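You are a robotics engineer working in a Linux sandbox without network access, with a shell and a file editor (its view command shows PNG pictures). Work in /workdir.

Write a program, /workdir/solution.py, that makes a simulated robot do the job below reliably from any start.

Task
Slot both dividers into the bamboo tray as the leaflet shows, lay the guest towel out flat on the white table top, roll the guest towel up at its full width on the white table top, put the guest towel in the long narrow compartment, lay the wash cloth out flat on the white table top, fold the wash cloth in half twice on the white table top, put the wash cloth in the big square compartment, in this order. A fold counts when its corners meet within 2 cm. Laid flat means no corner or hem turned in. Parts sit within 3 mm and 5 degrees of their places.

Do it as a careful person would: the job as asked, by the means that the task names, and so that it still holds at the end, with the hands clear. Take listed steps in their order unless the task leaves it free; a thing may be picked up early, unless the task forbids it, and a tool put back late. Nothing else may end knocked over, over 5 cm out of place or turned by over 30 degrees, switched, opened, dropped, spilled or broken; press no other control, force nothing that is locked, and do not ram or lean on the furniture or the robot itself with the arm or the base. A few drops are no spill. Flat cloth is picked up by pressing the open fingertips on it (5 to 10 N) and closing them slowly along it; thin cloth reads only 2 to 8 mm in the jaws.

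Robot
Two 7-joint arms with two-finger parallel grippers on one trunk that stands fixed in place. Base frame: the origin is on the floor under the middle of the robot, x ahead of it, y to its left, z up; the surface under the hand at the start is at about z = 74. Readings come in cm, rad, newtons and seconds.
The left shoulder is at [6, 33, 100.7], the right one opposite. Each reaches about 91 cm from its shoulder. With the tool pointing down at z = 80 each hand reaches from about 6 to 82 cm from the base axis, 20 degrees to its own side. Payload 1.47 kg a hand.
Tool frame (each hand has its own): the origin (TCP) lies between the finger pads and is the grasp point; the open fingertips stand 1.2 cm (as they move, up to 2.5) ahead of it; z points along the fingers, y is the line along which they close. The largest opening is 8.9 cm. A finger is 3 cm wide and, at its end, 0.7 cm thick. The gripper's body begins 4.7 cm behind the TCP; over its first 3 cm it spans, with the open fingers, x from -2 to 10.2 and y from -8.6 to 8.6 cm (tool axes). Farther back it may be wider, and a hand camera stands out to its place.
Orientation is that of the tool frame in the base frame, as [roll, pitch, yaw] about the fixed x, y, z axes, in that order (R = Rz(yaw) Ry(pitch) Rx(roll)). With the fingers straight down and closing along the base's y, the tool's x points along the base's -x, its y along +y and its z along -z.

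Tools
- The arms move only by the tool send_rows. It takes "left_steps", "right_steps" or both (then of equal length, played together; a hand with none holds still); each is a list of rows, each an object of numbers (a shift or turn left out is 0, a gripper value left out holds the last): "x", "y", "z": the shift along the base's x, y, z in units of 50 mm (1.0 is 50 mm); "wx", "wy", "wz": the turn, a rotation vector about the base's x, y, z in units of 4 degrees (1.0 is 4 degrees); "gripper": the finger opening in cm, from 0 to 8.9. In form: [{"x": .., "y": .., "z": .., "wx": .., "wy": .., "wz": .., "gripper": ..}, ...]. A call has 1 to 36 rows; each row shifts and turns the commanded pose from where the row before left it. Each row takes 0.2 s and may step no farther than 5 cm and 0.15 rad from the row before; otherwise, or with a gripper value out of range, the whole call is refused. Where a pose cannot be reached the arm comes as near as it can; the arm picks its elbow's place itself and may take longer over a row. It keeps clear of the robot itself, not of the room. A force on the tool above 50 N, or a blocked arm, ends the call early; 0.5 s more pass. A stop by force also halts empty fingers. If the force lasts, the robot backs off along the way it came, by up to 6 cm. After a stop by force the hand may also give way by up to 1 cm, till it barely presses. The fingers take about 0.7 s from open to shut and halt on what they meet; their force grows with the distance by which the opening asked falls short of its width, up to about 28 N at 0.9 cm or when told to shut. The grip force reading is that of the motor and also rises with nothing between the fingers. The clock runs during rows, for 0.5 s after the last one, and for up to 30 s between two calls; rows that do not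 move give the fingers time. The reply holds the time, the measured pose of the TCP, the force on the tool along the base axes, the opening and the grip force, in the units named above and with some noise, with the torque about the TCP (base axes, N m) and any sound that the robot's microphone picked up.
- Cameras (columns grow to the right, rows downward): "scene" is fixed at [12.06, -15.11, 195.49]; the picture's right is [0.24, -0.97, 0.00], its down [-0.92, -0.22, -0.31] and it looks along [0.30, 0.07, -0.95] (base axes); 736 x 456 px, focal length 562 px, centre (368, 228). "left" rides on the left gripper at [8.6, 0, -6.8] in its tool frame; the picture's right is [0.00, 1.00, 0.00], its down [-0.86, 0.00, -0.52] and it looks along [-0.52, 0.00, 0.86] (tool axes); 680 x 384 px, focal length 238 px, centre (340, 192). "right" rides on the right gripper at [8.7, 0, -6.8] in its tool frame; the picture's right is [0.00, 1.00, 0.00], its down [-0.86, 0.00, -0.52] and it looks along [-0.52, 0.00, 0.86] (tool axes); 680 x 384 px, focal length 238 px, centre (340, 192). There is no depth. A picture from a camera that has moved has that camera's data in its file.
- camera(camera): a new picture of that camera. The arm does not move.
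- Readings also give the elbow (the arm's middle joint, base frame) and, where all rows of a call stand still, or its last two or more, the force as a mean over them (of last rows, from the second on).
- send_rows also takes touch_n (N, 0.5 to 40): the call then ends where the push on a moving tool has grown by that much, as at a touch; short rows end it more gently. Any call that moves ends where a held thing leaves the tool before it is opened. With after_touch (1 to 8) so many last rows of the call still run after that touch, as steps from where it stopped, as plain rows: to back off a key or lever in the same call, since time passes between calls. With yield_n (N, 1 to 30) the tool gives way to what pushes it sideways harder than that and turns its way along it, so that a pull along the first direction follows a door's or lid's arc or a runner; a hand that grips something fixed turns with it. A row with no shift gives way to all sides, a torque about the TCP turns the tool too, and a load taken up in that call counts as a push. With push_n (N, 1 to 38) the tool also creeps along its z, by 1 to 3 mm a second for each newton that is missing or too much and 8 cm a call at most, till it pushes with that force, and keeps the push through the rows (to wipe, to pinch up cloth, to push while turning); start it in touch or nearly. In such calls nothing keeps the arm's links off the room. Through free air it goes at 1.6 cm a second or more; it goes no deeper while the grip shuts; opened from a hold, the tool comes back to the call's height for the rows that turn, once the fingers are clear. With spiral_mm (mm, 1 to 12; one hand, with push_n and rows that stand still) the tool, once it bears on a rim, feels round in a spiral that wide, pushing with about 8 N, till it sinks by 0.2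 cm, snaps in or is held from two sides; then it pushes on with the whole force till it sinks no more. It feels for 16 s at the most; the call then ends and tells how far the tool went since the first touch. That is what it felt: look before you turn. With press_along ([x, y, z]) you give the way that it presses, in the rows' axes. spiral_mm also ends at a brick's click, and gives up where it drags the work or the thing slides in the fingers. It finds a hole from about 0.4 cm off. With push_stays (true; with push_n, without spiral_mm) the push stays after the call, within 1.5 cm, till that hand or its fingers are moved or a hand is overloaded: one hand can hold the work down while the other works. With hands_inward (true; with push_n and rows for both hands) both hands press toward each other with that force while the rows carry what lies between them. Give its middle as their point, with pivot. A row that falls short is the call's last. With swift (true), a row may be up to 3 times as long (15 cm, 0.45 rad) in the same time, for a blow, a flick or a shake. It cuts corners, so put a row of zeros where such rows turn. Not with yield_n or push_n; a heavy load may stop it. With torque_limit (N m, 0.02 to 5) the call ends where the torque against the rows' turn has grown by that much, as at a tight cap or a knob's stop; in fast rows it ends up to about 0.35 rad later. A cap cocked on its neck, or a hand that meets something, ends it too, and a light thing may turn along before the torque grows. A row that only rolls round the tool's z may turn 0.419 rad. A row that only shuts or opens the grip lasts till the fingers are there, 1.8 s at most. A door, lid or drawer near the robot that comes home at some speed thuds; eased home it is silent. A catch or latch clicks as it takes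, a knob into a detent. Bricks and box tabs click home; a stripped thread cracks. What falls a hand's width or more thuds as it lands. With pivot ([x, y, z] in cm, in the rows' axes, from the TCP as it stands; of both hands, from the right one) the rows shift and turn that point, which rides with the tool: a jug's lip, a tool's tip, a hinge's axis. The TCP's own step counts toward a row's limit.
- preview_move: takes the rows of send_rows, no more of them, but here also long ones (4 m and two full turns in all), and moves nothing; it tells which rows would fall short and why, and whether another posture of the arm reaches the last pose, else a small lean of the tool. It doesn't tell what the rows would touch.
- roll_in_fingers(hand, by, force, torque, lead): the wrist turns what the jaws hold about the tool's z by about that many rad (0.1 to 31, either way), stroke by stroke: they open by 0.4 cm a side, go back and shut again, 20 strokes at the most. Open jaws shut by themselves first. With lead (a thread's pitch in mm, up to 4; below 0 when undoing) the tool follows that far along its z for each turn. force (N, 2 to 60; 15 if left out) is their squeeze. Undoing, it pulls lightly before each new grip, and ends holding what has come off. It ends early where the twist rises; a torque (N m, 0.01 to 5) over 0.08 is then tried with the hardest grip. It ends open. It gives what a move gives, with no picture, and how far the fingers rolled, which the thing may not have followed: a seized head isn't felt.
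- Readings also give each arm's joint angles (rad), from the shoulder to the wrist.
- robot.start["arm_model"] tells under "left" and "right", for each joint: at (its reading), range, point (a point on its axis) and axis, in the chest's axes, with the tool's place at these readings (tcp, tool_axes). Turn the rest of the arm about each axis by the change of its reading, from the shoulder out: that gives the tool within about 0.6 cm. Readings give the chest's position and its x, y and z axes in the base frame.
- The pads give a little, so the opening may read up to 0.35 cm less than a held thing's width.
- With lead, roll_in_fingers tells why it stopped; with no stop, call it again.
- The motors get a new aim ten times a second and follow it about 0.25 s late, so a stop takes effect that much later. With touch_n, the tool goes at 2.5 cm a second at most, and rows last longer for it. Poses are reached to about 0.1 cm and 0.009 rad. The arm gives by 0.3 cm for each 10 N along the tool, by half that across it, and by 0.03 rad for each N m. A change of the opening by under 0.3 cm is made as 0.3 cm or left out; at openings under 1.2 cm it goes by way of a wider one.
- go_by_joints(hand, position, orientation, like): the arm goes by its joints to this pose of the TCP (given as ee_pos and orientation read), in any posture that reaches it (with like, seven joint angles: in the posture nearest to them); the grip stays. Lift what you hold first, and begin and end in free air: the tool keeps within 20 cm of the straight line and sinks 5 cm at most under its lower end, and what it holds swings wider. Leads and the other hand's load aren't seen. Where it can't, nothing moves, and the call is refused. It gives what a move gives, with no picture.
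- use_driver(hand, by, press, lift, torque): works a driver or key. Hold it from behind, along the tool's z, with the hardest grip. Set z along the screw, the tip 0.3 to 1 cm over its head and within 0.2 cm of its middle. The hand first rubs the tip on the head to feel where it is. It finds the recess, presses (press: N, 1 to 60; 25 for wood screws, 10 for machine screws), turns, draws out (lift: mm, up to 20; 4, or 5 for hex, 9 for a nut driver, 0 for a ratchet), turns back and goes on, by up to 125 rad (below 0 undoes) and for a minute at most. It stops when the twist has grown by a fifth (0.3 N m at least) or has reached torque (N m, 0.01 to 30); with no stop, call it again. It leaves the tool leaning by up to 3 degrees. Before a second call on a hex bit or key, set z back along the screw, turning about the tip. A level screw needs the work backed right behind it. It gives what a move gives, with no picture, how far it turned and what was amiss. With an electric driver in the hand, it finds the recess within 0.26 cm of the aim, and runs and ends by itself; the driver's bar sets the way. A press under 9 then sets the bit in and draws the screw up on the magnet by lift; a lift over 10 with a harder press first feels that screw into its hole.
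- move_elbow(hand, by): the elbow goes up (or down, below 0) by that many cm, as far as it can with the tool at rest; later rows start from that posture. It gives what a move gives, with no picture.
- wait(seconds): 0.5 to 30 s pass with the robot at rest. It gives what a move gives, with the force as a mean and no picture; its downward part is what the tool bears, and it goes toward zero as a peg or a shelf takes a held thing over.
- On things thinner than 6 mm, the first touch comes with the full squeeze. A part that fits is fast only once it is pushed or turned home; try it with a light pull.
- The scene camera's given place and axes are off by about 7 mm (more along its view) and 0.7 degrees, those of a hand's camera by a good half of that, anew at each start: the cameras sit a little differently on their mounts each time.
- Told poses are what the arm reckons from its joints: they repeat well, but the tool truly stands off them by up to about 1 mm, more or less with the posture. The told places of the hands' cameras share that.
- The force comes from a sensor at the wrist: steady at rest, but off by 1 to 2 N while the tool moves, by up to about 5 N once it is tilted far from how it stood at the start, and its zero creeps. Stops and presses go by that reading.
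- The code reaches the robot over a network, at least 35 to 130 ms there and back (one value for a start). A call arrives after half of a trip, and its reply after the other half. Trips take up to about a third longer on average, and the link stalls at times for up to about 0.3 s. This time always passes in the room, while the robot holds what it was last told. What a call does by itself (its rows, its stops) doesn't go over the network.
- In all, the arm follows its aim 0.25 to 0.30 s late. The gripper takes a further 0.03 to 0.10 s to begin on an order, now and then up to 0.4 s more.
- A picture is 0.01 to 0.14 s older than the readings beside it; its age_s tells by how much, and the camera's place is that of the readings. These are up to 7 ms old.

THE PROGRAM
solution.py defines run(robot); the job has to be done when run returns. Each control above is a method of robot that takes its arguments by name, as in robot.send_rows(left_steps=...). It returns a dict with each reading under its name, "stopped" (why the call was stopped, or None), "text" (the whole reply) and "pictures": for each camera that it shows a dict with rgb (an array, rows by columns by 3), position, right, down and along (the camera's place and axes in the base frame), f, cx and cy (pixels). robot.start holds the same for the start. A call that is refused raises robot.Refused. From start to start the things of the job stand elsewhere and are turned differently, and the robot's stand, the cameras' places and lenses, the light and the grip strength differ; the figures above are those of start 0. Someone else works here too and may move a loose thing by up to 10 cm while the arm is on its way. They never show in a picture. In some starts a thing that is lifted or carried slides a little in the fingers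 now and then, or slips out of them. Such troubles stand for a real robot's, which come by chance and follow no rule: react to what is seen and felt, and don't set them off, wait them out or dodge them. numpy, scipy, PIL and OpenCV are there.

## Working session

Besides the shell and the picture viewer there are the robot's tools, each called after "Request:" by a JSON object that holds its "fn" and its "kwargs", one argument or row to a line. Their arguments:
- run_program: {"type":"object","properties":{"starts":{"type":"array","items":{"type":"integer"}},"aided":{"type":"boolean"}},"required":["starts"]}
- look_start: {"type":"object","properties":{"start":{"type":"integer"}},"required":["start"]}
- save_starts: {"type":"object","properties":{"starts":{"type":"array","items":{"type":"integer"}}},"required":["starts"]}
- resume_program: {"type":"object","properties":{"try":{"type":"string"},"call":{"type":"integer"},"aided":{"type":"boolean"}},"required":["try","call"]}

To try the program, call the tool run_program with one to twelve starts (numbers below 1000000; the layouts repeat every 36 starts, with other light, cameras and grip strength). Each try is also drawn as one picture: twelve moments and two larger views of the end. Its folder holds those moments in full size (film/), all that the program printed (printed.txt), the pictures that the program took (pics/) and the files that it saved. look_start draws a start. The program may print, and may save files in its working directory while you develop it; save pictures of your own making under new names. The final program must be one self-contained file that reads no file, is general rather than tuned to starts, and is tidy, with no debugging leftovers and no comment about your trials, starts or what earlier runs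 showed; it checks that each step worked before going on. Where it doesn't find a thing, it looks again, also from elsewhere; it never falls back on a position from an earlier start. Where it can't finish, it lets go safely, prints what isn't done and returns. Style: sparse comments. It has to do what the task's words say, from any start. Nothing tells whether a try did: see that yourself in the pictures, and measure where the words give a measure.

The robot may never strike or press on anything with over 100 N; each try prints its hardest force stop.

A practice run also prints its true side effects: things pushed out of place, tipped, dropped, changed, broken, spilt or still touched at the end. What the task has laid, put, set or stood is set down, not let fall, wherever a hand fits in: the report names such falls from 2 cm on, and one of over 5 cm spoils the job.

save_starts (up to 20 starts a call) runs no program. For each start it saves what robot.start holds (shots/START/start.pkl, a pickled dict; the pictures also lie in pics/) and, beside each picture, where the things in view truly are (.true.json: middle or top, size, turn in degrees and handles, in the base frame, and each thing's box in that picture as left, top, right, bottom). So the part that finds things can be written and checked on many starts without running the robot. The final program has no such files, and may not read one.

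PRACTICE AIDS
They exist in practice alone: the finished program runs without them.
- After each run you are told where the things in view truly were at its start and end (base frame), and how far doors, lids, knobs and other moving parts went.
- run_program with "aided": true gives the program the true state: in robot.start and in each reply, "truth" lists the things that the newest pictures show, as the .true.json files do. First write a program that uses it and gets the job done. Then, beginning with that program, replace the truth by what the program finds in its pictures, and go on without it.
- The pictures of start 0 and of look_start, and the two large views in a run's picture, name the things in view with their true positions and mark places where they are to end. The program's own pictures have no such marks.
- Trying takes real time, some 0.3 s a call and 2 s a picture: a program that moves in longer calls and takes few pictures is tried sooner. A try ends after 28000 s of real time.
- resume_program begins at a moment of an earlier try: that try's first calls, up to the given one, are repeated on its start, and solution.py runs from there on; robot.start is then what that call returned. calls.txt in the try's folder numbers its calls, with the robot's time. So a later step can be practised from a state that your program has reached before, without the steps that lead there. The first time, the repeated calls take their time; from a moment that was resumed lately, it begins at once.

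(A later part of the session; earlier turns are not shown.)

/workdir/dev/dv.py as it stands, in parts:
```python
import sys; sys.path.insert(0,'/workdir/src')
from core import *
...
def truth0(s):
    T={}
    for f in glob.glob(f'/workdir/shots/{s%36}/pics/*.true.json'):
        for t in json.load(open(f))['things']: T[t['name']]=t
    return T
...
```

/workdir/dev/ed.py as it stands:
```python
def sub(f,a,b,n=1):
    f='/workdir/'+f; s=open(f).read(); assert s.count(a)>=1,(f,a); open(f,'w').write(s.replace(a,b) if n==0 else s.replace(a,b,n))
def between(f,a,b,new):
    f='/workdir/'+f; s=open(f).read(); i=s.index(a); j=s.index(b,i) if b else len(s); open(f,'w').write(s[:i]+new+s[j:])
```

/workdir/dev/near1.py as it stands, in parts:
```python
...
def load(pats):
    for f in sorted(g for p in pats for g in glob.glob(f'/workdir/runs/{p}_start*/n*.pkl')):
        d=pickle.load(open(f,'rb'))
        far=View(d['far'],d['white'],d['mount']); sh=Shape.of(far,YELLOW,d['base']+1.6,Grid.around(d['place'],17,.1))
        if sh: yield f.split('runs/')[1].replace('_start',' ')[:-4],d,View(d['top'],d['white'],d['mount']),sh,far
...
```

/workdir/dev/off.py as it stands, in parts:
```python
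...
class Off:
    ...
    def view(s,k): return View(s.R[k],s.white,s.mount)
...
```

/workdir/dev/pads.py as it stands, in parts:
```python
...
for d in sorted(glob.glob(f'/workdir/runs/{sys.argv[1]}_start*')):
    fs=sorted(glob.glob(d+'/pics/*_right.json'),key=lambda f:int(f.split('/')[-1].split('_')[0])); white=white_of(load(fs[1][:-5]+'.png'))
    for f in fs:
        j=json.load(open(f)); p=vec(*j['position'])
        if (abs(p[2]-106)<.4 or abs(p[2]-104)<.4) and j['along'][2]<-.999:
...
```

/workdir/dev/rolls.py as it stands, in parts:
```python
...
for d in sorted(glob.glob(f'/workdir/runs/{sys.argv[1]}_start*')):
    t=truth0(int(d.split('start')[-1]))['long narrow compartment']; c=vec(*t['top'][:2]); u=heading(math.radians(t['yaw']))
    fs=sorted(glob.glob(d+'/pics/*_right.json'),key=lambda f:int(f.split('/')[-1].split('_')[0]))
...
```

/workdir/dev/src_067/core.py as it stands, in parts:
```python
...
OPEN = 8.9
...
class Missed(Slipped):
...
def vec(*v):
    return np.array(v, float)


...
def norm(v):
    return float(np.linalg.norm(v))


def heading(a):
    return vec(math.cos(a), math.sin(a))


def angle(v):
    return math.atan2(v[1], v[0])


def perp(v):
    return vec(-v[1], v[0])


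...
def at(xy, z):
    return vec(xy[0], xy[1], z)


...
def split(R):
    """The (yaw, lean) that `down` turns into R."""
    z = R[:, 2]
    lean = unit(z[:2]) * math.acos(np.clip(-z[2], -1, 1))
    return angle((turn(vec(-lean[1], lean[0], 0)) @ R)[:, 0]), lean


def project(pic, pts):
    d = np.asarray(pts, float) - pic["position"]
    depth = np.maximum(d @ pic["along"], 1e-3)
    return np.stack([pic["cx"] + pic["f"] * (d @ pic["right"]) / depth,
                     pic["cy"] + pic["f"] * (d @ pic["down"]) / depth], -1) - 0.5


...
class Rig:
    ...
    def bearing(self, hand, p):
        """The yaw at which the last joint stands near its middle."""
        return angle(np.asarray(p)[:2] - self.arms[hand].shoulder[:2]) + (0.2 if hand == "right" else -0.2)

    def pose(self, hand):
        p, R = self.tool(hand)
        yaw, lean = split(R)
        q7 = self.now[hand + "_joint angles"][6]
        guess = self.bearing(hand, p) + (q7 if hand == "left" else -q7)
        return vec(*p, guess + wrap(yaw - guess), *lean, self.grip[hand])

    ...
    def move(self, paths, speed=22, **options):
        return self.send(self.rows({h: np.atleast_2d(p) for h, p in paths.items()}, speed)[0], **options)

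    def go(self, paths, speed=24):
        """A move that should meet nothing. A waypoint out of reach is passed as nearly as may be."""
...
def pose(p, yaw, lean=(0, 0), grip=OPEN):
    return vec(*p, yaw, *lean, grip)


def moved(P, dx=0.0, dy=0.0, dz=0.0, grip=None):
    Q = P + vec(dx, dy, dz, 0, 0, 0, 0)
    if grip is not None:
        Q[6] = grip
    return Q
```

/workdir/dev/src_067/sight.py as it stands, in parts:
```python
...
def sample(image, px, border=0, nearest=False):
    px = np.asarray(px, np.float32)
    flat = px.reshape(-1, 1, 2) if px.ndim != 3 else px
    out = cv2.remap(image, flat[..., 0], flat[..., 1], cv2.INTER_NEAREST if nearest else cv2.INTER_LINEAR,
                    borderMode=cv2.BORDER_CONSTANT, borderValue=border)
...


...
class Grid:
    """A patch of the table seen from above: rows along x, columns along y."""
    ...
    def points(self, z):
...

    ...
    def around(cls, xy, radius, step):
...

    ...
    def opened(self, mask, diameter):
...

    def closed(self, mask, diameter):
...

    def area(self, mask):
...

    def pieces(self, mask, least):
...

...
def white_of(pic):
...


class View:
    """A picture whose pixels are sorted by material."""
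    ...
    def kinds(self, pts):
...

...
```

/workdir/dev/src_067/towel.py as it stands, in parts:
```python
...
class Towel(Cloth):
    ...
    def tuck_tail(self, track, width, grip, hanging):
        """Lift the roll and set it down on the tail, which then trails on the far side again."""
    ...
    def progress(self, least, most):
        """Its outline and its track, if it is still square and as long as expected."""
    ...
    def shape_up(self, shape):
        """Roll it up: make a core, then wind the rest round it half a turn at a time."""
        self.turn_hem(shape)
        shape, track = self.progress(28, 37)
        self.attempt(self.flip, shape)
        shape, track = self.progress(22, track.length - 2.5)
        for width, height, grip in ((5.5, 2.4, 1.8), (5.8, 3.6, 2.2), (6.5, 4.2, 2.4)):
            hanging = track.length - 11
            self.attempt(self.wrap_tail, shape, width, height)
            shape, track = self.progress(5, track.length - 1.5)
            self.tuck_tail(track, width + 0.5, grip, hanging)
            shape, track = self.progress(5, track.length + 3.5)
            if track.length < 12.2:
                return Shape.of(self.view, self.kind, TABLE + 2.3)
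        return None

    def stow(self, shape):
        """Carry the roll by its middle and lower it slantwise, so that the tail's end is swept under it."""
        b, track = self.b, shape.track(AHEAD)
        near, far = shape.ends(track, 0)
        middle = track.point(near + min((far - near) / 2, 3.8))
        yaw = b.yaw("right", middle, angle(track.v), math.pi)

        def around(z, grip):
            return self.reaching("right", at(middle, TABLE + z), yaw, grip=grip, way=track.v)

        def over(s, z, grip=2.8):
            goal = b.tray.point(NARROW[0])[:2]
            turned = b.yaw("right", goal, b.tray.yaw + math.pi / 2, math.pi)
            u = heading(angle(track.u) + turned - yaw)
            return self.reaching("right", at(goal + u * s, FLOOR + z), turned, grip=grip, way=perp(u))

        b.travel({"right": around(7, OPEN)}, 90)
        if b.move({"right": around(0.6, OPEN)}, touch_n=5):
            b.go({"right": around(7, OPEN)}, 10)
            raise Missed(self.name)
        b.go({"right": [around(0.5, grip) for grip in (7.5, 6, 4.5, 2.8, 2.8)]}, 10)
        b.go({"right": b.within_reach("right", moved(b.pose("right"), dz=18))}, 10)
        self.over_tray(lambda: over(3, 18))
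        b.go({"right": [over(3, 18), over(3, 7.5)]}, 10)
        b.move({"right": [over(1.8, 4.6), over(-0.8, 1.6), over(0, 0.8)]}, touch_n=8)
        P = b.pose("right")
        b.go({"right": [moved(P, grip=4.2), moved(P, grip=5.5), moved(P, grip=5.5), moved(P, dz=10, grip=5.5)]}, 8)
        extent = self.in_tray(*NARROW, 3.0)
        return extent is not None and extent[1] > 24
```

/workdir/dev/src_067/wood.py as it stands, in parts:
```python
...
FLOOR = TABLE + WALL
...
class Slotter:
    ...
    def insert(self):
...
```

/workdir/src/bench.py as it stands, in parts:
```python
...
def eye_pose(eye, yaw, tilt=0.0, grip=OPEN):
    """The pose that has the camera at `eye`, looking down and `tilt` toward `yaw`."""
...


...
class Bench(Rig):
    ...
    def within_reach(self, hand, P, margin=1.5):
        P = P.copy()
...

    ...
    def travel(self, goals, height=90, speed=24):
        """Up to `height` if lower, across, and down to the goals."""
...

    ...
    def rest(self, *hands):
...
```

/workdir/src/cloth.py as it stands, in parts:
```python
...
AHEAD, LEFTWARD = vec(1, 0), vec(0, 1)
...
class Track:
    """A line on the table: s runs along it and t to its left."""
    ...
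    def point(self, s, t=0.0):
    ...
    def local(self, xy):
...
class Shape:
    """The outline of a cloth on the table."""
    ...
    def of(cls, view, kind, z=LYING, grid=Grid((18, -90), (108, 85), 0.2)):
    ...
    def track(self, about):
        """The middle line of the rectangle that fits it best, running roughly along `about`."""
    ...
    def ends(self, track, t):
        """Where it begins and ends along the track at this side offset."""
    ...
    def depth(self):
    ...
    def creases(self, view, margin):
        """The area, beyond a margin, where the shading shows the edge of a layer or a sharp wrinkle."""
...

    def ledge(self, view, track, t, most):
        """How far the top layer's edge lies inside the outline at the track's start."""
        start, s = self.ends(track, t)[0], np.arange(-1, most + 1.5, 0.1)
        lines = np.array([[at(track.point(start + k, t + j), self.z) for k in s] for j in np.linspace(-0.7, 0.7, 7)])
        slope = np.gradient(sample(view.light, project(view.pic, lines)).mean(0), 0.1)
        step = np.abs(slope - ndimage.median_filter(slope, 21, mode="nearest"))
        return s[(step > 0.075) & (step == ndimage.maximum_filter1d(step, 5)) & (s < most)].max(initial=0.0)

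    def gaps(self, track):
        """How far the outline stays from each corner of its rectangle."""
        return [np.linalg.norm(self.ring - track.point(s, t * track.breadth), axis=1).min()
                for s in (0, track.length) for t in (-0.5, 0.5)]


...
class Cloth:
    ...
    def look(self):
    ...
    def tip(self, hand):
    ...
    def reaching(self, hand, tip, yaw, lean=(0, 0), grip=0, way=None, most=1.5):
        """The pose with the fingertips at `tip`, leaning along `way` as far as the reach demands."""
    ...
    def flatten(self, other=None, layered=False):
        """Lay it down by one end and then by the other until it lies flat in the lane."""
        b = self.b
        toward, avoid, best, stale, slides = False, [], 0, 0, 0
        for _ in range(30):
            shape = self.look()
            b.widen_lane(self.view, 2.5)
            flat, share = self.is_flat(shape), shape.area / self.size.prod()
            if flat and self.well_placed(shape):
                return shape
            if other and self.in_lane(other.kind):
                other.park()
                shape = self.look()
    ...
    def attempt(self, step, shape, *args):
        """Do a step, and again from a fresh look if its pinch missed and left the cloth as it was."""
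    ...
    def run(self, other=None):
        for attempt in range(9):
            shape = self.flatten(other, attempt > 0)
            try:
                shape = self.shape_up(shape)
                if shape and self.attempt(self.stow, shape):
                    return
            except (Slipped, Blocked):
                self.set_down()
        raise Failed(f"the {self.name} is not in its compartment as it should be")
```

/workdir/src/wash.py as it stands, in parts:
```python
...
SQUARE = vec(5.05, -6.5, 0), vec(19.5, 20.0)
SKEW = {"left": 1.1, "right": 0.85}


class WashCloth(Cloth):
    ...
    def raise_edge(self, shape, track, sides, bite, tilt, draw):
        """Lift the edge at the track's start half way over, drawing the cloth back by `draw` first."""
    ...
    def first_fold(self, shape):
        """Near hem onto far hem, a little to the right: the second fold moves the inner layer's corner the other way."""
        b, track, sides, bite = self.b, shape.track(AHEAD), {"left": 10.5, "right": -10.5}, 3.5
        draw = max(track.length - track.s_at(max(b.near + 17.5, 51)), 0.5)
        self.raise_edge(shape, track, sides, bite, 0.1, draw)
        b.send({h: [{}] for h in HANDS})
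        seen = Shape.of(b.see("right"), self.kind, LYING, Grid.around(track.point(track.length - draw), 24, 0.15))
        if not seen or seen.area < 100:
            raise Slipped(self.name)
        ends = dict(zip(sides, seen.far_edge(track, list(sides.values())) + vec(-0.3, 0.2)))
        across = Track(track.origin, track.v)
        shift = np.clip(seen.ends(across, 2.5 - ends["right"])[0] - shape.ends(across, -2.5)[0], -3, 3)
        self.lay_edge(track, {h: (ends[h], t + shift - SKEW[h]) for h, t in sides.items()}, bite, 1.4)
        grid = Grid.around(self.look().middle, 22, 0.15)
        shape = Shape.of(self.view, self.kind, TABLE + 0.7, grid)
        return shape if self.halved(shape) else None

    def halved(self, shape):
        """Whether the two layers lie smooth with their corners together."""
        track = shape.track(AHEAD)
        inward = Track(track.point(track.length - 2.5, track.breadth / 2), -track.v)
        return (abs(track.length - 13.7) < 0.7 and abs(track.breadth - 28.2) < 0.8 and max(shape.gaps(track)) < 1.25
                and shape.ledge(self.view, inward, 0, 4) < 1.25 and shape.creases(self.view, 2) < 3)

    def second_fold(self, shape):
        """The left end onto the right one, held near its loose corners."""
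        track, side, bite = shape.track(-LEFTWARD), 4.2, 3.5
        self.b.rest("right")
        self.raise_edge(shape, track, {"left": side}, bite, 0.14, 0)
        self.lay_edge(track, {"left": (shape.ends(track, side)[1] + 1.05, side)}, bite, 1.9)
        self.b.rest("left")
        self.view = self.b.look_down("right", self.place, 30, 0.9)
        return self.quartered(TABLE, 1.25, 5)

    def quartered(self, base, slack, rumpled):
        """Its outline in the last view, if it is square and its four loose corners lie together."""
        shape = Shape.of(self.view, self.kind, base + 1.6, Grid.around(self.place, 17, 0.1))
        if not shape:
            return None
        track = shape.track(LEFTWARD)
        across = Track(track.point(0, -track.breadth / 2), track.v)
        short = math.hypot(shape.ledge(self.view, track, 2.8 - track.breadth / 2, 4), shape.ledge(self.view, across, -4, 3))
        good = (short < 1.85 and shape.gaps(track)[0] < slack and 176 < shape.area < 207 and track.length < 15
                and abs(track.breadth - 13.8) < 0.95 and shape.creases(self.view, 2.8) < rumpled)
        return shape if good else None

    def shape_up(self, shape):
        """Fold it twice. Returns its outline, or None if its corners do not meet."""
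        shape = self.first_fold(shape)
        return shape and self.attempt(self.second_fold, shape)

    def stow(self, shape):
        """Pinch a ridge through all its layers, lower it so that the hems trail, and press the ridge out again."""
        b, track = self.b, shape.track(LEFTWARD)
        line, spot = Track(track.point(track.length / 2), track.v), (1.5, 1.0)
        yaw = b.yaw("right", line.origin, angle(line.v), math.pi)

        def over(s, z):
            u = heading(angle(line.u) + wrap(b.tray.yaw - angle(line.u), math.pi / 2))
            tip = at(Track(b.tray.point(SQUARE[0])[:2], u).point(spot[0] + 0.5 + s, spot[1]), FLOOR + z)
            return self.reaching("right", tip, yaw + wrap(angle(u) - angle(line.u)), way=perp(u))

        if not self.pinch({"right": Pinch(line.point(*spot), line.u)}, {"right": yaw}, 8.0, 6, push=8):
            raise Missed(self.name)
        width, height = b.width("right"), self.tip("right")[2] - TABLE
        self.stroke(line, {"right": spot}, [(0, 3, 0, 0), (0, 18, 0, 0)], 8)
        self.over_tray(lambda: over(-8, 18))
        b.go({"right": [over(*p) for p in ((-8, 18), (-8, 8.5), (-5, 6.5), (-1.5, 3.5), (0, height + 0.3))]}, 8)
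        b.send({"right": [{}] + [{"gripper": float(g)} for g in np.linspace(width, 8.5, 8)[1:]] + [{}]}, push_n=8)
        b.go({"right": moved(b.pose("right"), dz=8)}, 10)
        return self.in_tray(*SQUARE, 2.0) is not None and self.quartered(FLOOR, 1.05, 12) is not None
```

View /workdir/dev/a.png

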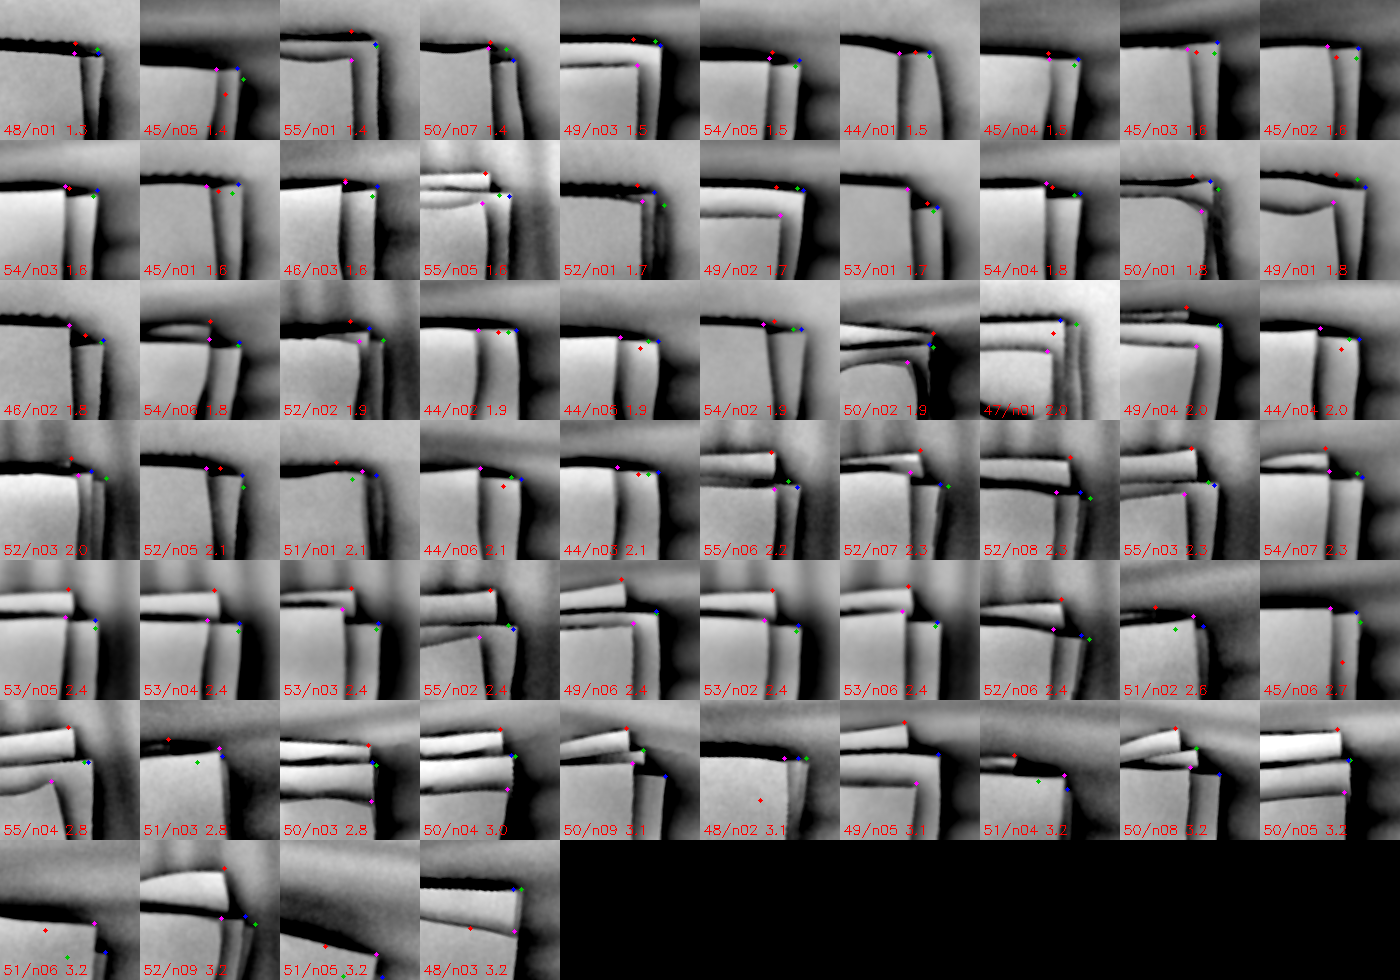

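```bash
cd /workdir/dev; cat > near2.py <<'E'
from near1 import *
THR=float(sys.argv[1])
def first_step(view,start,way,z):
    s=np.arange(-1,7,.05)
    lines=np.array([[at(start+way*k+perp(way)*j,z) for k in s] for j in np.linspace(-.3,.3,7)])
    slope=ndimage.gaussian_filter1d(sample(view.light,project(view.pic,lines)).mean(0),1,order=1)/.05
    step=np.abs(slope-ndimage.median_filter(slope,31,mode='nearest'))
    hits=s[(step>THR)&(step==ndimage.maximum_filter1d(step,9))&(s>0)]
    return start+way*hits.min(initial=7)
def spread(view,corner,z):
    grid=Grid.around(corner.origin,8,.05)
    mask=grid.pieces(grid.opened(grid.closed(view.kinds(grid.points(z))==YELLOW,.3),.3),5)[0]
    loc=corner.local(grid.xy[mask]); loc=loc[(loc<4).all(1)]
    pts=[loc[(loc@heading(a)).argmin()] for a in (.42,.785,1.15)]
    s=t=4.0
    for _ in range(2):
        s=corner.local(first_step(view,corner.point(min(s+1.5,4),t),-corner.u,z))[0]+.8
        t=corner.local(first_step(view,corner.point(s,min(t+1.5,4)),-corner.v,z))[1]+.8
    return np.array(pts+[(s-.8,t-.8)])
rows=[]
for n,d,v,sh,far in load(['076']):
    m=distance.pdist(d['stack'][:,:2]).max()
    if m>5: continue
    tr=sh.track(LEFTWARD); c=Track(tr.point(0,-tr.breadth/2),tr.u); p=spread(v,c,d['base']+1.6); loc=c.local(d['stack'][:,:2])
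    e=distance.pdist(p).max(); rows.append((e,m,n[6:],p[3]-loc[3],[np.linalg.norm(loc-q,axis=1).min() for q in p[:3]]))
for e,m,n,d,o in sorted(rows,key=lambda r:r[0]):
    if e<2.4 or m<2.2: print('%.2f %.2f'%(e,m),n,d,np.array(o))
E
python3 near2.py 0.2
```

```text
0.11 3.18 51/n04 [ 0.0  0.1] [ 0.2  0.2  0.2]
0.23 2.82 51/n03 [-0.0  0.2] [ 0.1  0.2  0.2]
0.24 3.22 51/n06 [-0.0  0.0] [ 0.3  0.3  0.2]
0.25 3.23 51/n05 [ 0.1 -0.1] [ 0.1  0.1  0.2]
0.95 2.09 51/n01 [-0.1  0.0] [ 0.4  0.2  0.1]
1.02 3.11 48/n02 [-0.1  0.0] [ 0.2  0.2  0.1]
1.08 1.89 52/n02 [ 0.0 -0.0] [ 0.2  0.2  0.4]
1.10 1.42 45/n05 [ 0.0 -0.1] [ 0.1  0.1  0.1]
1.11 1.66 52/n01 [ 0.1 -0.1] [ 0.1  0.1  0.1]
1.17 1.77 50/n01 [-0.3 -0.4] [ 0.1  0.1  0.1]
1.25 1.26 48/n01 [-0.3  0.0] [ 0.4  0.2  0.1]
1.25 2.61 51/n02 [-0.0  0.2] [ 0.6  0.2  0.2]
1.32 2.75 45/n06 [-0.0 -0.0] [ 0.1  0.1  0.1]
1.41 1.53 45/n04 [ 0.0 -0.2] [ 0.1  0.1  0.2]
1.43 1.57 45/n02 [-0.1 -0.0] [ 0.0  0.0  0.1]
1.47 1.55 45/n03 [-0.1 -0.1] [ 0.2  0.1  0.1]
1.49 1.44 50/n07 [-0.1  0.1] [ 0.2  0.1  0.0]
1.51 1.50 49/n03 [ 0.0  0.1] [ 0.1  0.1  0.1]
1.57 1.50 54/n05 [ 0.1  0.1] [ 0.2  0.1  0.1]
1.58 1.43 55/n01 [ 0.0 -0.0] [ 0.1  0.1  0.3]
1.59 1.61 45/n01 [-0.2 -0.1] [ 0.2  0.1  0.1]
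1.64 2.00 49/n04 [ 0.1  0.0] [ 0.0  0.0  0.0]
1.69 1.61 54/n03 [ 0.1  0.2] [ 0.2  0.2  0.1]
1.69 1.70 49/n02 [ 0.1  0.1] [ 0.2  0.2  0.1]
1.69 1.64 55/n05 [-0.2  0.1] [ 0.1  0.1  0.1]
1.71 1.92 50/n02 [-0.4  0.2] [ 0.2  0.2  0.2]
1.72 4.44 48/n04 [-0.0  0.1] [ 0.3  0.2  0.2]
1.76 1.50 44/n01 [ 0.1 -0.2] [ 0.2  0.1  0.0]
1.82 2.00 47/n01 [-0.2 -0.0] [ 0.1  0.1  0.1]
1.83 2.06 52/n05 [-0.0 -0.1] [ 0.2  0.2  0.3]
1.84 1.61 46/n03 [ 0.3  0.2] [ 0.2  0.2  0.3]
1.86 1.79 49/n01 [-0.0  0.4] [ 0.1  0.1  0.3]
1.92 1.77 54/n04 [ 0.1  0.2] [ 0.4  0.3  0.1]
1.93 1.91 54/n02 [-0.1  0.1] [ 0.2  0.2  0.2]
1.99 1.84 54/n06 [ 0.1  0.2] [ 0.3  0.2  0.3]
2.05 1.90 44/n02 [ 0.2 -0.1] [ 0.1  0.1  0.2]
2.06 3.24 48/n03 [-0.1  0.1] [ 0.2  0.2  0.2]
2.06 1.90 44/n05 [ 0.2 -0.1] [ 0.2  0.2  0.1]
2.08 2.02 52/n03 [ 0.1 -0.0] [ 0.4  0.4  0.3]
2.09 1.75 53/n01 [-0.2 -0.1] [ 0.2  0.2  0.1]
2.15 2.37 53/n04 [ 0.0  0.0] [ 0.2  0.2  0.1]
2.19 1.84 46/n02 [-0.0  0.0] [ 0.3  0.1  0.2]
2.22 2.10 44/n06 [ 0.2  0.0] [ 0.2  0.2  0.2]
2.22 2.02 44/n04 [ 0.3  0.1] [ 0.2  0.2  0.2]
2.28 2.11 44/n03 [ 0.2 -0.1] [ 0.2  0.2  0.2]
2.30 2.32 55/n03 [-0.1 -0.0] [ 0.2  0.2  0.1]
2.31 2.20 55/n06 [-0.0 -0.1] [ 0.2  0.3  0.0]
2.32 2.28 52/n08 [ 0.1 -0.1] [ 0.3  0.3  0.4]
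2.32 2.28 52/n07 [ 0.1  0.0] [ 0.3  0.3  0.3]
2.33 2.36 53/n05 [ 0.0  0.0] [ 0.2  0.3  0.2]
2.34 2.33 54/n07 [ 0.1  0.1] [ 0.3  0.2  0.3]
2.38 2.42 53/n02 [-0.2 -0.1] [ 0.2  0.2  0.2]
```

```bash
cd /workdir; cat > /tmp/e.py <<'E'
import sys; sys.path.insert(0,'/workdir/dev')
from ed import *
between('src/cloth.py','    def ledge(self','    def gaps(','')
sub('src/cloth.py','for _ in range(30):','for _ in range(45):')
sub('src/cloth.py','for attempt in range(9):','for attempt in range(12):')
sub('src/wash.py','''SKEW = {"left": 1.1, "right": 0.85}
''','''MEET = 1.9  # how far apart the corners of a fold may look


def first_step(view, start, way, z):
    """The first place from `start` along `way` where the shading shows the edge of a layer."""
    s = np.arange(-1, 7, 0.05)
    lines = np.array([[at(start + way * k + perp(way) * j, z) for k in s] for j in np.linspace(-0.3, 0.3, 7)])
    slope = ndimage.gaussian_filter1d(sample(view.light, project(view.pic, lines)).mean(0), 1, order=1) / 0.05
    step = np.abs(slope - ndimage.median_filter(slope, 31, mode="nearest"))
    return start + way * s[(step > 0.2) & (step == ndimage.maximum_filter1d(step, 9)) & (s > 0)].min(initial=7)


def corner_spread(view, corner, z):
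    """How far apart the layers' visible corners are. Both axes of the track `corner` point into the cloth."""
    grid = Grid.around(corner.origin, 8, 0.05)
    cloth = corner.local(grid.xy[grid.opened(grid.closed(view.kinds(grid.points(z)) == YELLOW, 0.3), 0.5)])
    cloth = cloth[(cloth < 4).all(1)]
    if not len(cloth):
        return math.inf
    s = t = 3.2
    for _ in range(2):
        s = corner.local(first_step(view, corner.point(min(s + 2.3, 4), t + 0.8), -corner.u, z))[0]
        t = corner.local(first_step(view, corner.point(s + 0.8, min(t + 2.3, 4)), -corner.v, z))[1]
    return distance.pdist([(s, t)] + [cloth[(cloth @ heading(a)).argmin()] for a in (0.42, 0.79, 1.15)]).max()
''')
sub('src/wash.py','t + shift - SKEW[h]','t + shift - 1.15')
sub('src/wash.py','vec(-0.3, 0.2)','vec(-0.5, 0.6)')
between('src/wash.py','    def halved(self','    def second_fold','''    def corners_meet(self, hand, corner, z):
        eye = corner.point(1, 1)
        view = self.b.look(hand, eye_pose(at(eye, z + 18.5), self.b.bearing(hand, eye)), 88)
        return corner_spread(view, corner, z) < MEET

    def halved(self, shape):
        """Whether the two layers lie smooth with their corners together."""
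        track = shape.track(AHEAD)
        if abs(track.length - 13.8) > 0.8 or abs(track.breadth - 28.2) > 0.9 or shape.creases(self.view, 2.3) > 3:
            return False
        self.b.rest("left")
        if not self.corners_meet("right", Track(track.point(track.length, -track.breadth / 2), track.v), shape.z):
            return False
        self.b.rest("right")
        return self.corners_meet("left", Track(track.point(track.length, track.breadth / 2), -track.u), shape.z)

''')
between('src/wash.py','    def quartered(self','    def shape_up','''    def quartered(self, base, longest, rumpled):
        """Its outline in the last view, if it is square and its four loose corners lie together."""
        shape = Shape.of(self.view, self.kind, base + 1.6, Grid.around(self.place, 17, 0.1))
        if not shape:
            return None
        track = shape.track(LEFTWARD)
        square = 170 < shape.area < 210 and track.length < longest and abs(track.breadth - 13.8) < 1.1
        good = (square and shape.creases(self.view, 2.8) < rumpled
                and self.corners_meet("right", Track(track.point(0, -track.breadth / 2), track.u), shape.z))
        return shape if good else None

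''')
sub('src/wash.py','self.quartered(TABLE, 1.25, 5)','self.quartered(TABLE, 14.8, 5)')
sub('src/wash.py','self.quartered(FLOOR, 1.05, 12)','self.quartered(FLOOR, 15.1, 12)')
sub('src/wash.py','''        self.b.rest("right")
        self.raise_edge(shape, track, {"left": side}''','''        self.b.rest("right")
        self.raise_edge(shape, track, {"left": side}''')
between('src/towel.py','        for width, height, grip in ((5.5','    def stow','''        for turns in range(4):
            before = track.length
            width, height, grip = (np.interp(before, (13, 17, 24), sizes) for sizes in
                                   ((6.5, 5.8, 5.5), (4.2, 3.6, 2.4), (2.4, 2.2, 1.8)))
            self.attempt(self.wrap_tail, shape, width, height)
            shape, track = self.progress(5, before - 1.5)
            self.tuck_tail(track, width + 0.5, grip, before - 11)
            shape, track = self.progress(5 if turns else 12.5, before + 0.5)
            if track.length < 12.2:
                return Shape.of(self.view, self.kind, TABLE + 2.3)
        return None

''')
between('src/towel.py','        near, far = shape.ends(track, 0)\n        middle','        def over(s, z','''        near, far = shape.ends(track, 0)
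        yaw = b.yaw("right", shape.middle, angle(track.v), math.pi)

        def around(s, z, grip=OPEN):
            return self.reaching("right", at(track.point(s), TABLE + z), yaw, grip=grip, way=track.v)

''')
between('src/towel.py','        b.travel({"right": around(7, OPEN)}, 90)','        b.go({"right": b.within_reach("right", moved(b.pose("right"), dz=18))','''        for s, highest in ((near + min((far - near) / 2, 3.8), 1.3), ((near + far) / 2, 2.3)):
            b.travel({"right": around(s, 7)}, 84)
            b.move({"right": around(s, 0.6)}, touch_n=5)
            height = self.tip("right")[2] - TABLE
            if height < highest:
                break
        else:
            b.go({"right": around(s, 7)}, 10)
            raise Missed(self.name)
        heights = np.linspace(height, 0.5, 3)[1:].tolist() + [0.5] * 3
        b.go({"right": [around(s, z, grip) for z, grip in zip(heights, (7.5, 6, 4.5, 2.8, 2.8))]}, 10)
''')
E
python3 /tmp/e.py; sed -n 112,152p src/towel.py; cat > dev/rag.py <<'E'
import sys; sys.path[:0]=['/workdir/src','/workdir/dev']
from dv import load, grid, truth0
from wash import *
import glob,json
ims=[]
for d in sorted(g for r in sys.argv[1:] for g in glob.glob(f'/workdir/runs/{r}_start*')):
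    t=truth0(int(d.split('start')[-1]))['long narrow compartment']; c=vec(*t['top'][:2]); u=heading(math.radians(t['yaw']))
    fs=sorted(glob.glob(d+'/pics/*_right.json'),key=lambda f:int(f.split('/')[-1].split('_')[0])); white=white_of(load(fs[1][:-5]+'.png'))
    for f in fs:
        j=json.load(open(f)); p=vec(*j['position'])
        if abs(p[2]-106)<.4 and j['along'][2]<-.999 and norm(p[:2]-vec(*j['down'][:2])*6.4-c)<4:
            pic=load(f[:-5]+'.png'); v=View(pic,white,np.zeros(6)); sh=Shape.of(v,GREEN,FLOOR+3,Grid.around(c,22,.2))
            if not sh: continue
            light = cv2.GaussianBlur(sample(v.light, project(v.pic, sh.grid.points(sh.z))), (0, 0), 1)
            g=np.hypot(*[g - ndimage.median_filter(g, 11) for g in np.gradient(light, .2)]); a=[sh.grid.area((g>k)&(sh.depth()>1)) for k in (.11,.2,.3)]
            S,T=np.meshgrid(np.arange(-17,17,.14),np.arange(-7,6,.14)); P=np.dstack([c[0]+T*u[0]+S*u[1],c[1]+T*u[1]-S*u[0],S*0+77.5])
            im=sample(pic['rgb'],project(pic,P)); im=np.clip(im*(215/np.percentile(im,92)),0,255).astype(np.uint8); cv2.putText(im,d[-4:]+' %.0f %.0f %.0f L%.1f'%(*a,sh.track(perp(u)).length),(3,12),0,.45,(255,0,0),1); ims.append((a[1],im))
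grid([i for _,i in sorted(ims,key=lambda r:r[0])],5,243)
E
python3 dev/rag.py 067 075
```

```text
            self.attempt(self.wrap_tail, shape, width, height)
            shape, track = self.progress(5, before - 1.5)
            self.tuck_tail(track, width + 0.5, grip, before - 11)
            shape, track = self.progress(5 if turns else 12.5, before + 0.5)
            if track.length < 12.2:
                return Shape.of(self.view, self.kind, TABLE + 2.3)
        return None

    def stow(self, shape):
        """Carry the roll by its middle and lower it slantwise, so that the tail's end is swept under it."""
        b, track = self.b, shape.track(AHEAD)
        near, far = shape.ends(track, 0)
        yaw = b.yaw("right", shape.middle, angle(track.v), math.pi)

        def around(s, z, grip=OPEN):
            return self.reaching("right", at(track.point(s), TABLE + z), yaw, grip=grip, way=track.v)

        def over(s, z, grip=2.8):
            goal = b.tray.point(NARROW[0])[:2]
            turned = b.yaw("right", goal, b.tray.yaw + math.pi / 2, math.pi)
            u = heading(angle(track.u) + turned - yaw)
            return self.reaching("right", at(goal + u * s, FLOOR + z), turned, grip=grip, way=perp(u))

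        for s, highest in ((near + min((far - near) / 2, 3.8), 1.3), ((near + far) / 2, 2.3)):
            b.travel({"right": around(s, 7)}, 84)
            b.move({"right": around(s, 0.6)}, touch_n=5)
            height = self.tip("right")[2] - TABLE
            if height < highest:
                break
        else:
            b.go({"right": around(s, 7)}, 10)
            raise Missed(self.name)
        heights = np.linspace(height, 0.5, 3)[1:].tolist() + [0.5] * 3
        b.go({"right": [around(s, z, grip) for z, grip in zip(heights, (7.5, 6, 4.5, 2.8, 2.8))]}, 10)
        b.go({"right": b.within_reach("right", moved(b.pose("right"), dz=18))}, 10)
        self.over_tray(lambda: over(3, 18))
        b.go({"right": [over(3, 18), over(3, 7.5)]}, 10)
        b.move({"right": [over(1.8, 4.6), over(-0.8, 1.6), over(0, 0.8)]}, touch_n=8)
        P = b.pose("right")
        b.go({"right": [moved(P, grip=4.2), moved(P, grip=5.5), moved(P, grip=5.5), moved(P, dz=10, grip=5.5)]}, 8)
        extent = self.in_tray(*NARROW, 3.0)
```

View /workdir/dev/a.png

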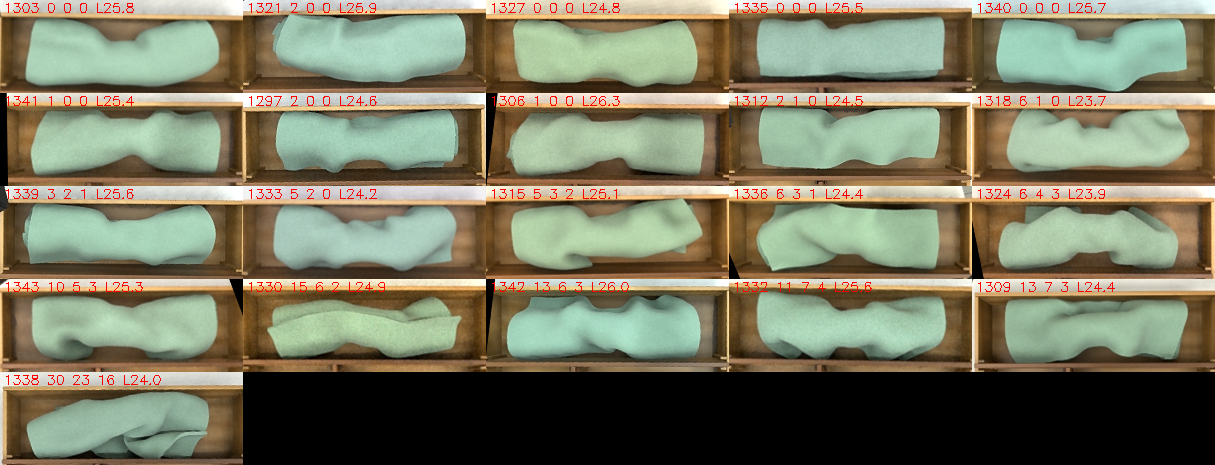

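```bash
cd /workdir; ls; wc -l src/*; cat dev/build.py; cat src/core.py
```

```text
dev
log.txt
pics
runs
shots
solution.py
src
start0
      0 src/__pycache__
    241 src/bench.py
    566 src/cloth.py
    257 src/core.py
     21 src/main.py
    333 src/sight.py
    153 src/towel.py
    130 src/wash.py
    319 src/wood.py
   2020 total
import re,sys
out=[]
for n in ('core','sight','bench','wood','cloth','towel','wash','main'):
    s=open(f'/workdir/src/{n}.py').read()
    s=re.sub(r'^from \w+ import \*\n+','',s,flags=re.M)
    out.append(s.strip('\n'))
head='"""Slots the dividers into the bamboo tray, rolls the guest towel, folds the wash cloth and stows both."""\n'
open(sys.argv[1] if len(sys.argv)>1 else '/workdir/solution.py','w').write(head+'\n\n\n'.join(out)+'\n')

import ast,collections
t=ast.parse('\n'.join(out)); names=[]
for n in t.body:
    if isinstance(n,(ast.FunctionDef,ast.ClassDef)): names.append(n.name)
    elif isinstance(n,ast.Assign): names+=[k.id for g in n.targets for k in ast.walk(g) if isinstance(k,ast.Name)]
print('dup',[k for k,v in collections.Counter(names).items() if v>1])
import collections
import itertools
import math
import re

import cv2
import numpy as np
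from scipy import ndimage, stats
from scipy.spatial import distance
from scipy.spatial.transform import Rotation

HANDS = ("left", "right")
UP = np.array([0.0, 0.0, 1.0])
OPEN = 8.9


class Failed(Exception):
    pass


class Slipped(Exception):
    pass


class Missed(Slipped):
    pass


class Blocked(Exception):
    pass


# ---------------------------------------------------------------- geometry

def vec(*v):
    return np.array(v, float)


def unit(v):
    v = np.asarray(v, float)
    return v / max(np.linalg.norm(v), 1e-9)


def norm(v):
    return float(np.linalg.norm(v))


def heading(a):
    return vec(math.cos(a), math.sin(a))


def angle(v):
    return math.atan2(v[1], v[0])


def perp(v):
    return vec(-v[1], v[0])


def wrap(a, period=2 * math.pi):
    return (a + period / 2) % period - period / 2


def at(xy, z):
    return vec(xy[0], xy[1], z)


def turn(rotvec):
    return Rotation.from_rotvec(rotvec).as_matrix()


def rotvec(R):
    return Rotation.from_matrix(R).as_rotvec()


def down(yaw, lean=None):
    """Fingers down, camera toward `yaw`; `lean` tips the fingers that way by its length in rad."""
    c, s = math.cos(yaw), math.sin(yaw)
    R = np.array([[c, s, 0], [s, -c, 0], [0, 0, -1.0]])
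    return R if lean is None else turn(vec(lean[1], -lean[0], 0)) @ R


def split(R):
    """The (yaw, lean) that `down` turns into R."""
    z = R[:, 2]
    lean = unit(z[:2]) * math.acos(np.clip(-z[2], -1, 1))
    return angle((turn(vec(-lean[1], lean[0], 0)) @ R)[:, 0]), lean


def project(pic, pts):
    d = np.asarray(pts, float) - pic["position"]
    depth = np.maximum(d @ pic["along"], 1e-3)
    return np.stack([pic["cx"] + pic["f"] * (d @ pic["right"]) / depth,
                     pic["cy"] + pic["f"] * (d @ pic["down"]) / depth], -1) - 0.5


def rays(pic, px):
    px = np.asarray(px, float) + 0.5
    return (pic["along"] + (px[..., :1] - pic["cx"]) / pic["f"] * pic["right"]
            + (px[..., 1:] - pic["cy"]) / pic["f"] * pic["down"])


def on_plane(pic, px, z):
    d = rays(pic, px)
    return pic["position"] + d * ((z - pic["position"][2]) / np.minimum(d[..., 2:], -1e-3))


# ---------------------------------------------------------------- arms

def axis_turn(a, q):
    K = np.array([[0, -a[2], a[1]], [a[2], 0, -a[0]], [-a[1], a[0], 0]])
    return np.eye(3) + math.sin(q) * K + (1 - math.cos(q)) * K @ K


class Kinematics:
    def __init__(self, model, chest):
        self.q0 = np.array(model["at"])
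        self.low, self.high = np.array(model["range"]).T
        self.points = np.array(model["point"]) + chest
        self.axes = np.array([unit(a) for a in model["axis"]])
        self.tcp = np.array(model["tcp"]) + chest
        self.tool = Rotation.from_matrix(np.array(model["tool_axes"]).T).as_matrix()
        self.shoulder = self.points[0]
        wrist = self.points[5]
        self.arm = norm(self.points[3] - self.shoulder) + norm(wrist - self.points[3])
        offset = self.tcp - wrist
        self.along = float(offset @ self.tool[:, 2])
        self.aside = math.sqrt(max(norm(offset) ** 2 - self.along ** 2, 0))

    def forward(self, q):
        R, t, points, axes = np.eye(3), np.zeros(3), [], []
        for p, a, dq in zip(self.points, self.axes, q - self.q0):
            points.append(R @ p + t)
            axes.append(R @ a)
            step = axis_turn(a, dq)
            t = t + R @ (p - step @ p)
            R = R @ step
        return R @ self.tcp + t, R @ self.tool, np.array(points), np.array(axes)

    def slack(self, p, R):
        """How much farther the arm could stretch at this pose."""
        v = p - R[:, 2] * self.along - self.shoulder
        axial = float(v @ R[:, 2])
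        radial = math.sqrt(max(v @ v - axial ** 2, 0))
        return self.arm - math.hypot(axial, radial - self.aside)


class Rig:
    """Both arms. A pose is [x, y, z, yaw, lean x, lean y, opening]."""

    def __init__(self, robot):
        self.robot = robot
        self.now = robot.start
        chest = np.array(self.now["chest position"])
        self.arms = {h: Kinematics(self.now["arm_model"][h], chest) for h in HANDS}
        self.grip = {h: min(self.now[h + "_grip_width"], OPEN) for h in HANDS}
        self.short_row = None

    def tool(self, hand):
        return (np.array(self.now[hand + "_ee_pos"], float),
                Rotation.from_euler("xyz", self.now[hand + "_orientation"]).as_matrix())

    def bearing(self, hand, p):
        """The yaw at which the last joint stands near its middle."""
        return angle(np.asarray(p)[:2] - self.arms[hand].shoulder[:2]) + (0.2 if hand == "right" else -0.2)

    def pose(self, hand):
        p, R = self.tool(hand)
        yaw, lean = split(R)
        q7 = self.now[hand + "_joint angles"][6]
        guess = self.bearing(hand, p) + (q7 if hand == "left" else -q7)
        return vec(*p, guess + wrap(yaw - guess), *lean, self.grip[hand])

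    def width(self, hand):
        return self.now[hand + "_grip_width"]

    def force(self, hand):
        return np.array(self.now[hand + "_force"], float)

    def take(self, reply):
        self.now = {**self.now, **reply}
        return reply

    def rows(self, paths, speed):
        last = {h: self.pose(h) for h in paths}
        rows, legs = {h: [] for h in paths}, []
        for k in range(len(next(iter(paths.values())))):
            count = 1
            for h in paths:
                d = paths[h][k] - last[h]
                count = max(count, norm(d[:3]) / min(speed * 0.2, 4.9),
                            (abs(d[3]) + norm(d[4:6])) / min(0.145, 0.03 + speed * 0.012))
            count = math.ceil(count - 1e-6)
            legs += [k] * count
            for h in paths:
                a, b = last[h], np.asarray(paths[h][k], float)
                for i in range(count):
                    u, v = a + (b - a) * i / count, a + (b - a) * (i + 1) / count
                    w = rotvec(down(v[3], v[4:6]) @ down(u[3], u[4:6]).T) / math.radians(4)
                    d = (v - u)[:3] / 5
                    rows[h].append(dict(zip(("x", "y", "z", "wx", "wy", "wz", "gripper"),
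                                            map(float, (*d, *w, np.clip(v[6], 0, OPEN))))))
                last[h] = b
        return rows, legs

    def send(self, rows, **options):
        for k in range(0, len(next(iter(rows.values()))), 36):
            reply = self.take(self.robot.send_rows(**{h + "_steps": r[k:k + 36] for h, r in rows.items()}, **options))
            for h, r in rows.items():
                for row in r[k:k + 36]:
                    self.grip[h] = row.get("gripper", self.grip[h])
            if "left the tool" in (reply["stopped"] or ""):
                raise Slipped(reply["stopped"])
            short = re.search(r"out of reach[^:]*: row (\d+)", reply["text"])
            if reply["stopped"] or short:
                self.short_row = k + int(short[1]) - 1 if short else None
                return reply["stopped"] or "out of reach"
        return None

    def move(self, paths, speed=22, **options):
        return self.send(self.rows({h: np.atleast_2d(p) for h, p in paths.items()}, speed)[0], **options)

    def go(self, paths, speed=24):
        """A move that should meet nothing. A waypoint out of reach is passed as nearly as may be."""
        paths = {h: np.atleast_2d(p) for h, p in paths.items()}
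        while len(next(iter(paths.values()))):
            rows, legs = self.rows(paths, speed)
            stop = self.send(rows)
            if not stop:
                return
            if "out of reach" not in stop:
                raise Blocked(stop)
            paths = {h: p[legs[self.short_row] + 1:] for h, p in paths.items()}

    def feel(self, hand):
        """Force and torque on the tool at rest."""
        self.send({hand: [{}, {}]})
        return self.force(hand), np.array(self.now[hand + "_wrist_torque"], float)

    def picture(self, camera):
        return self.take(self.robot.camera(camera=camera))["pictures"][camera]


def tip_reach(opening):
    """How far the fingertips stand ahead of the TCP."""
    return float(np.interp(opening, [0, 2, 3, 4.5, 6, 7.5, OPEN], [2.5, 2.55, 2.5, 2.36, 2.1, 1.73, 1.23]))


def pose(p, yaw, lean=(0, 0), grip=OPEN):
    return vec(*p, yaw, *lean, grip)


def moved(P, dx=0.0, dy=0.0, dz=0.0, grip=None):
    Q = P + vec(dx, dy, dz, 0, 0, 0, 0)
    if grip is not None:
        Q[6] = grip
    return Qwc: src/__pycache__: Is a directory
```

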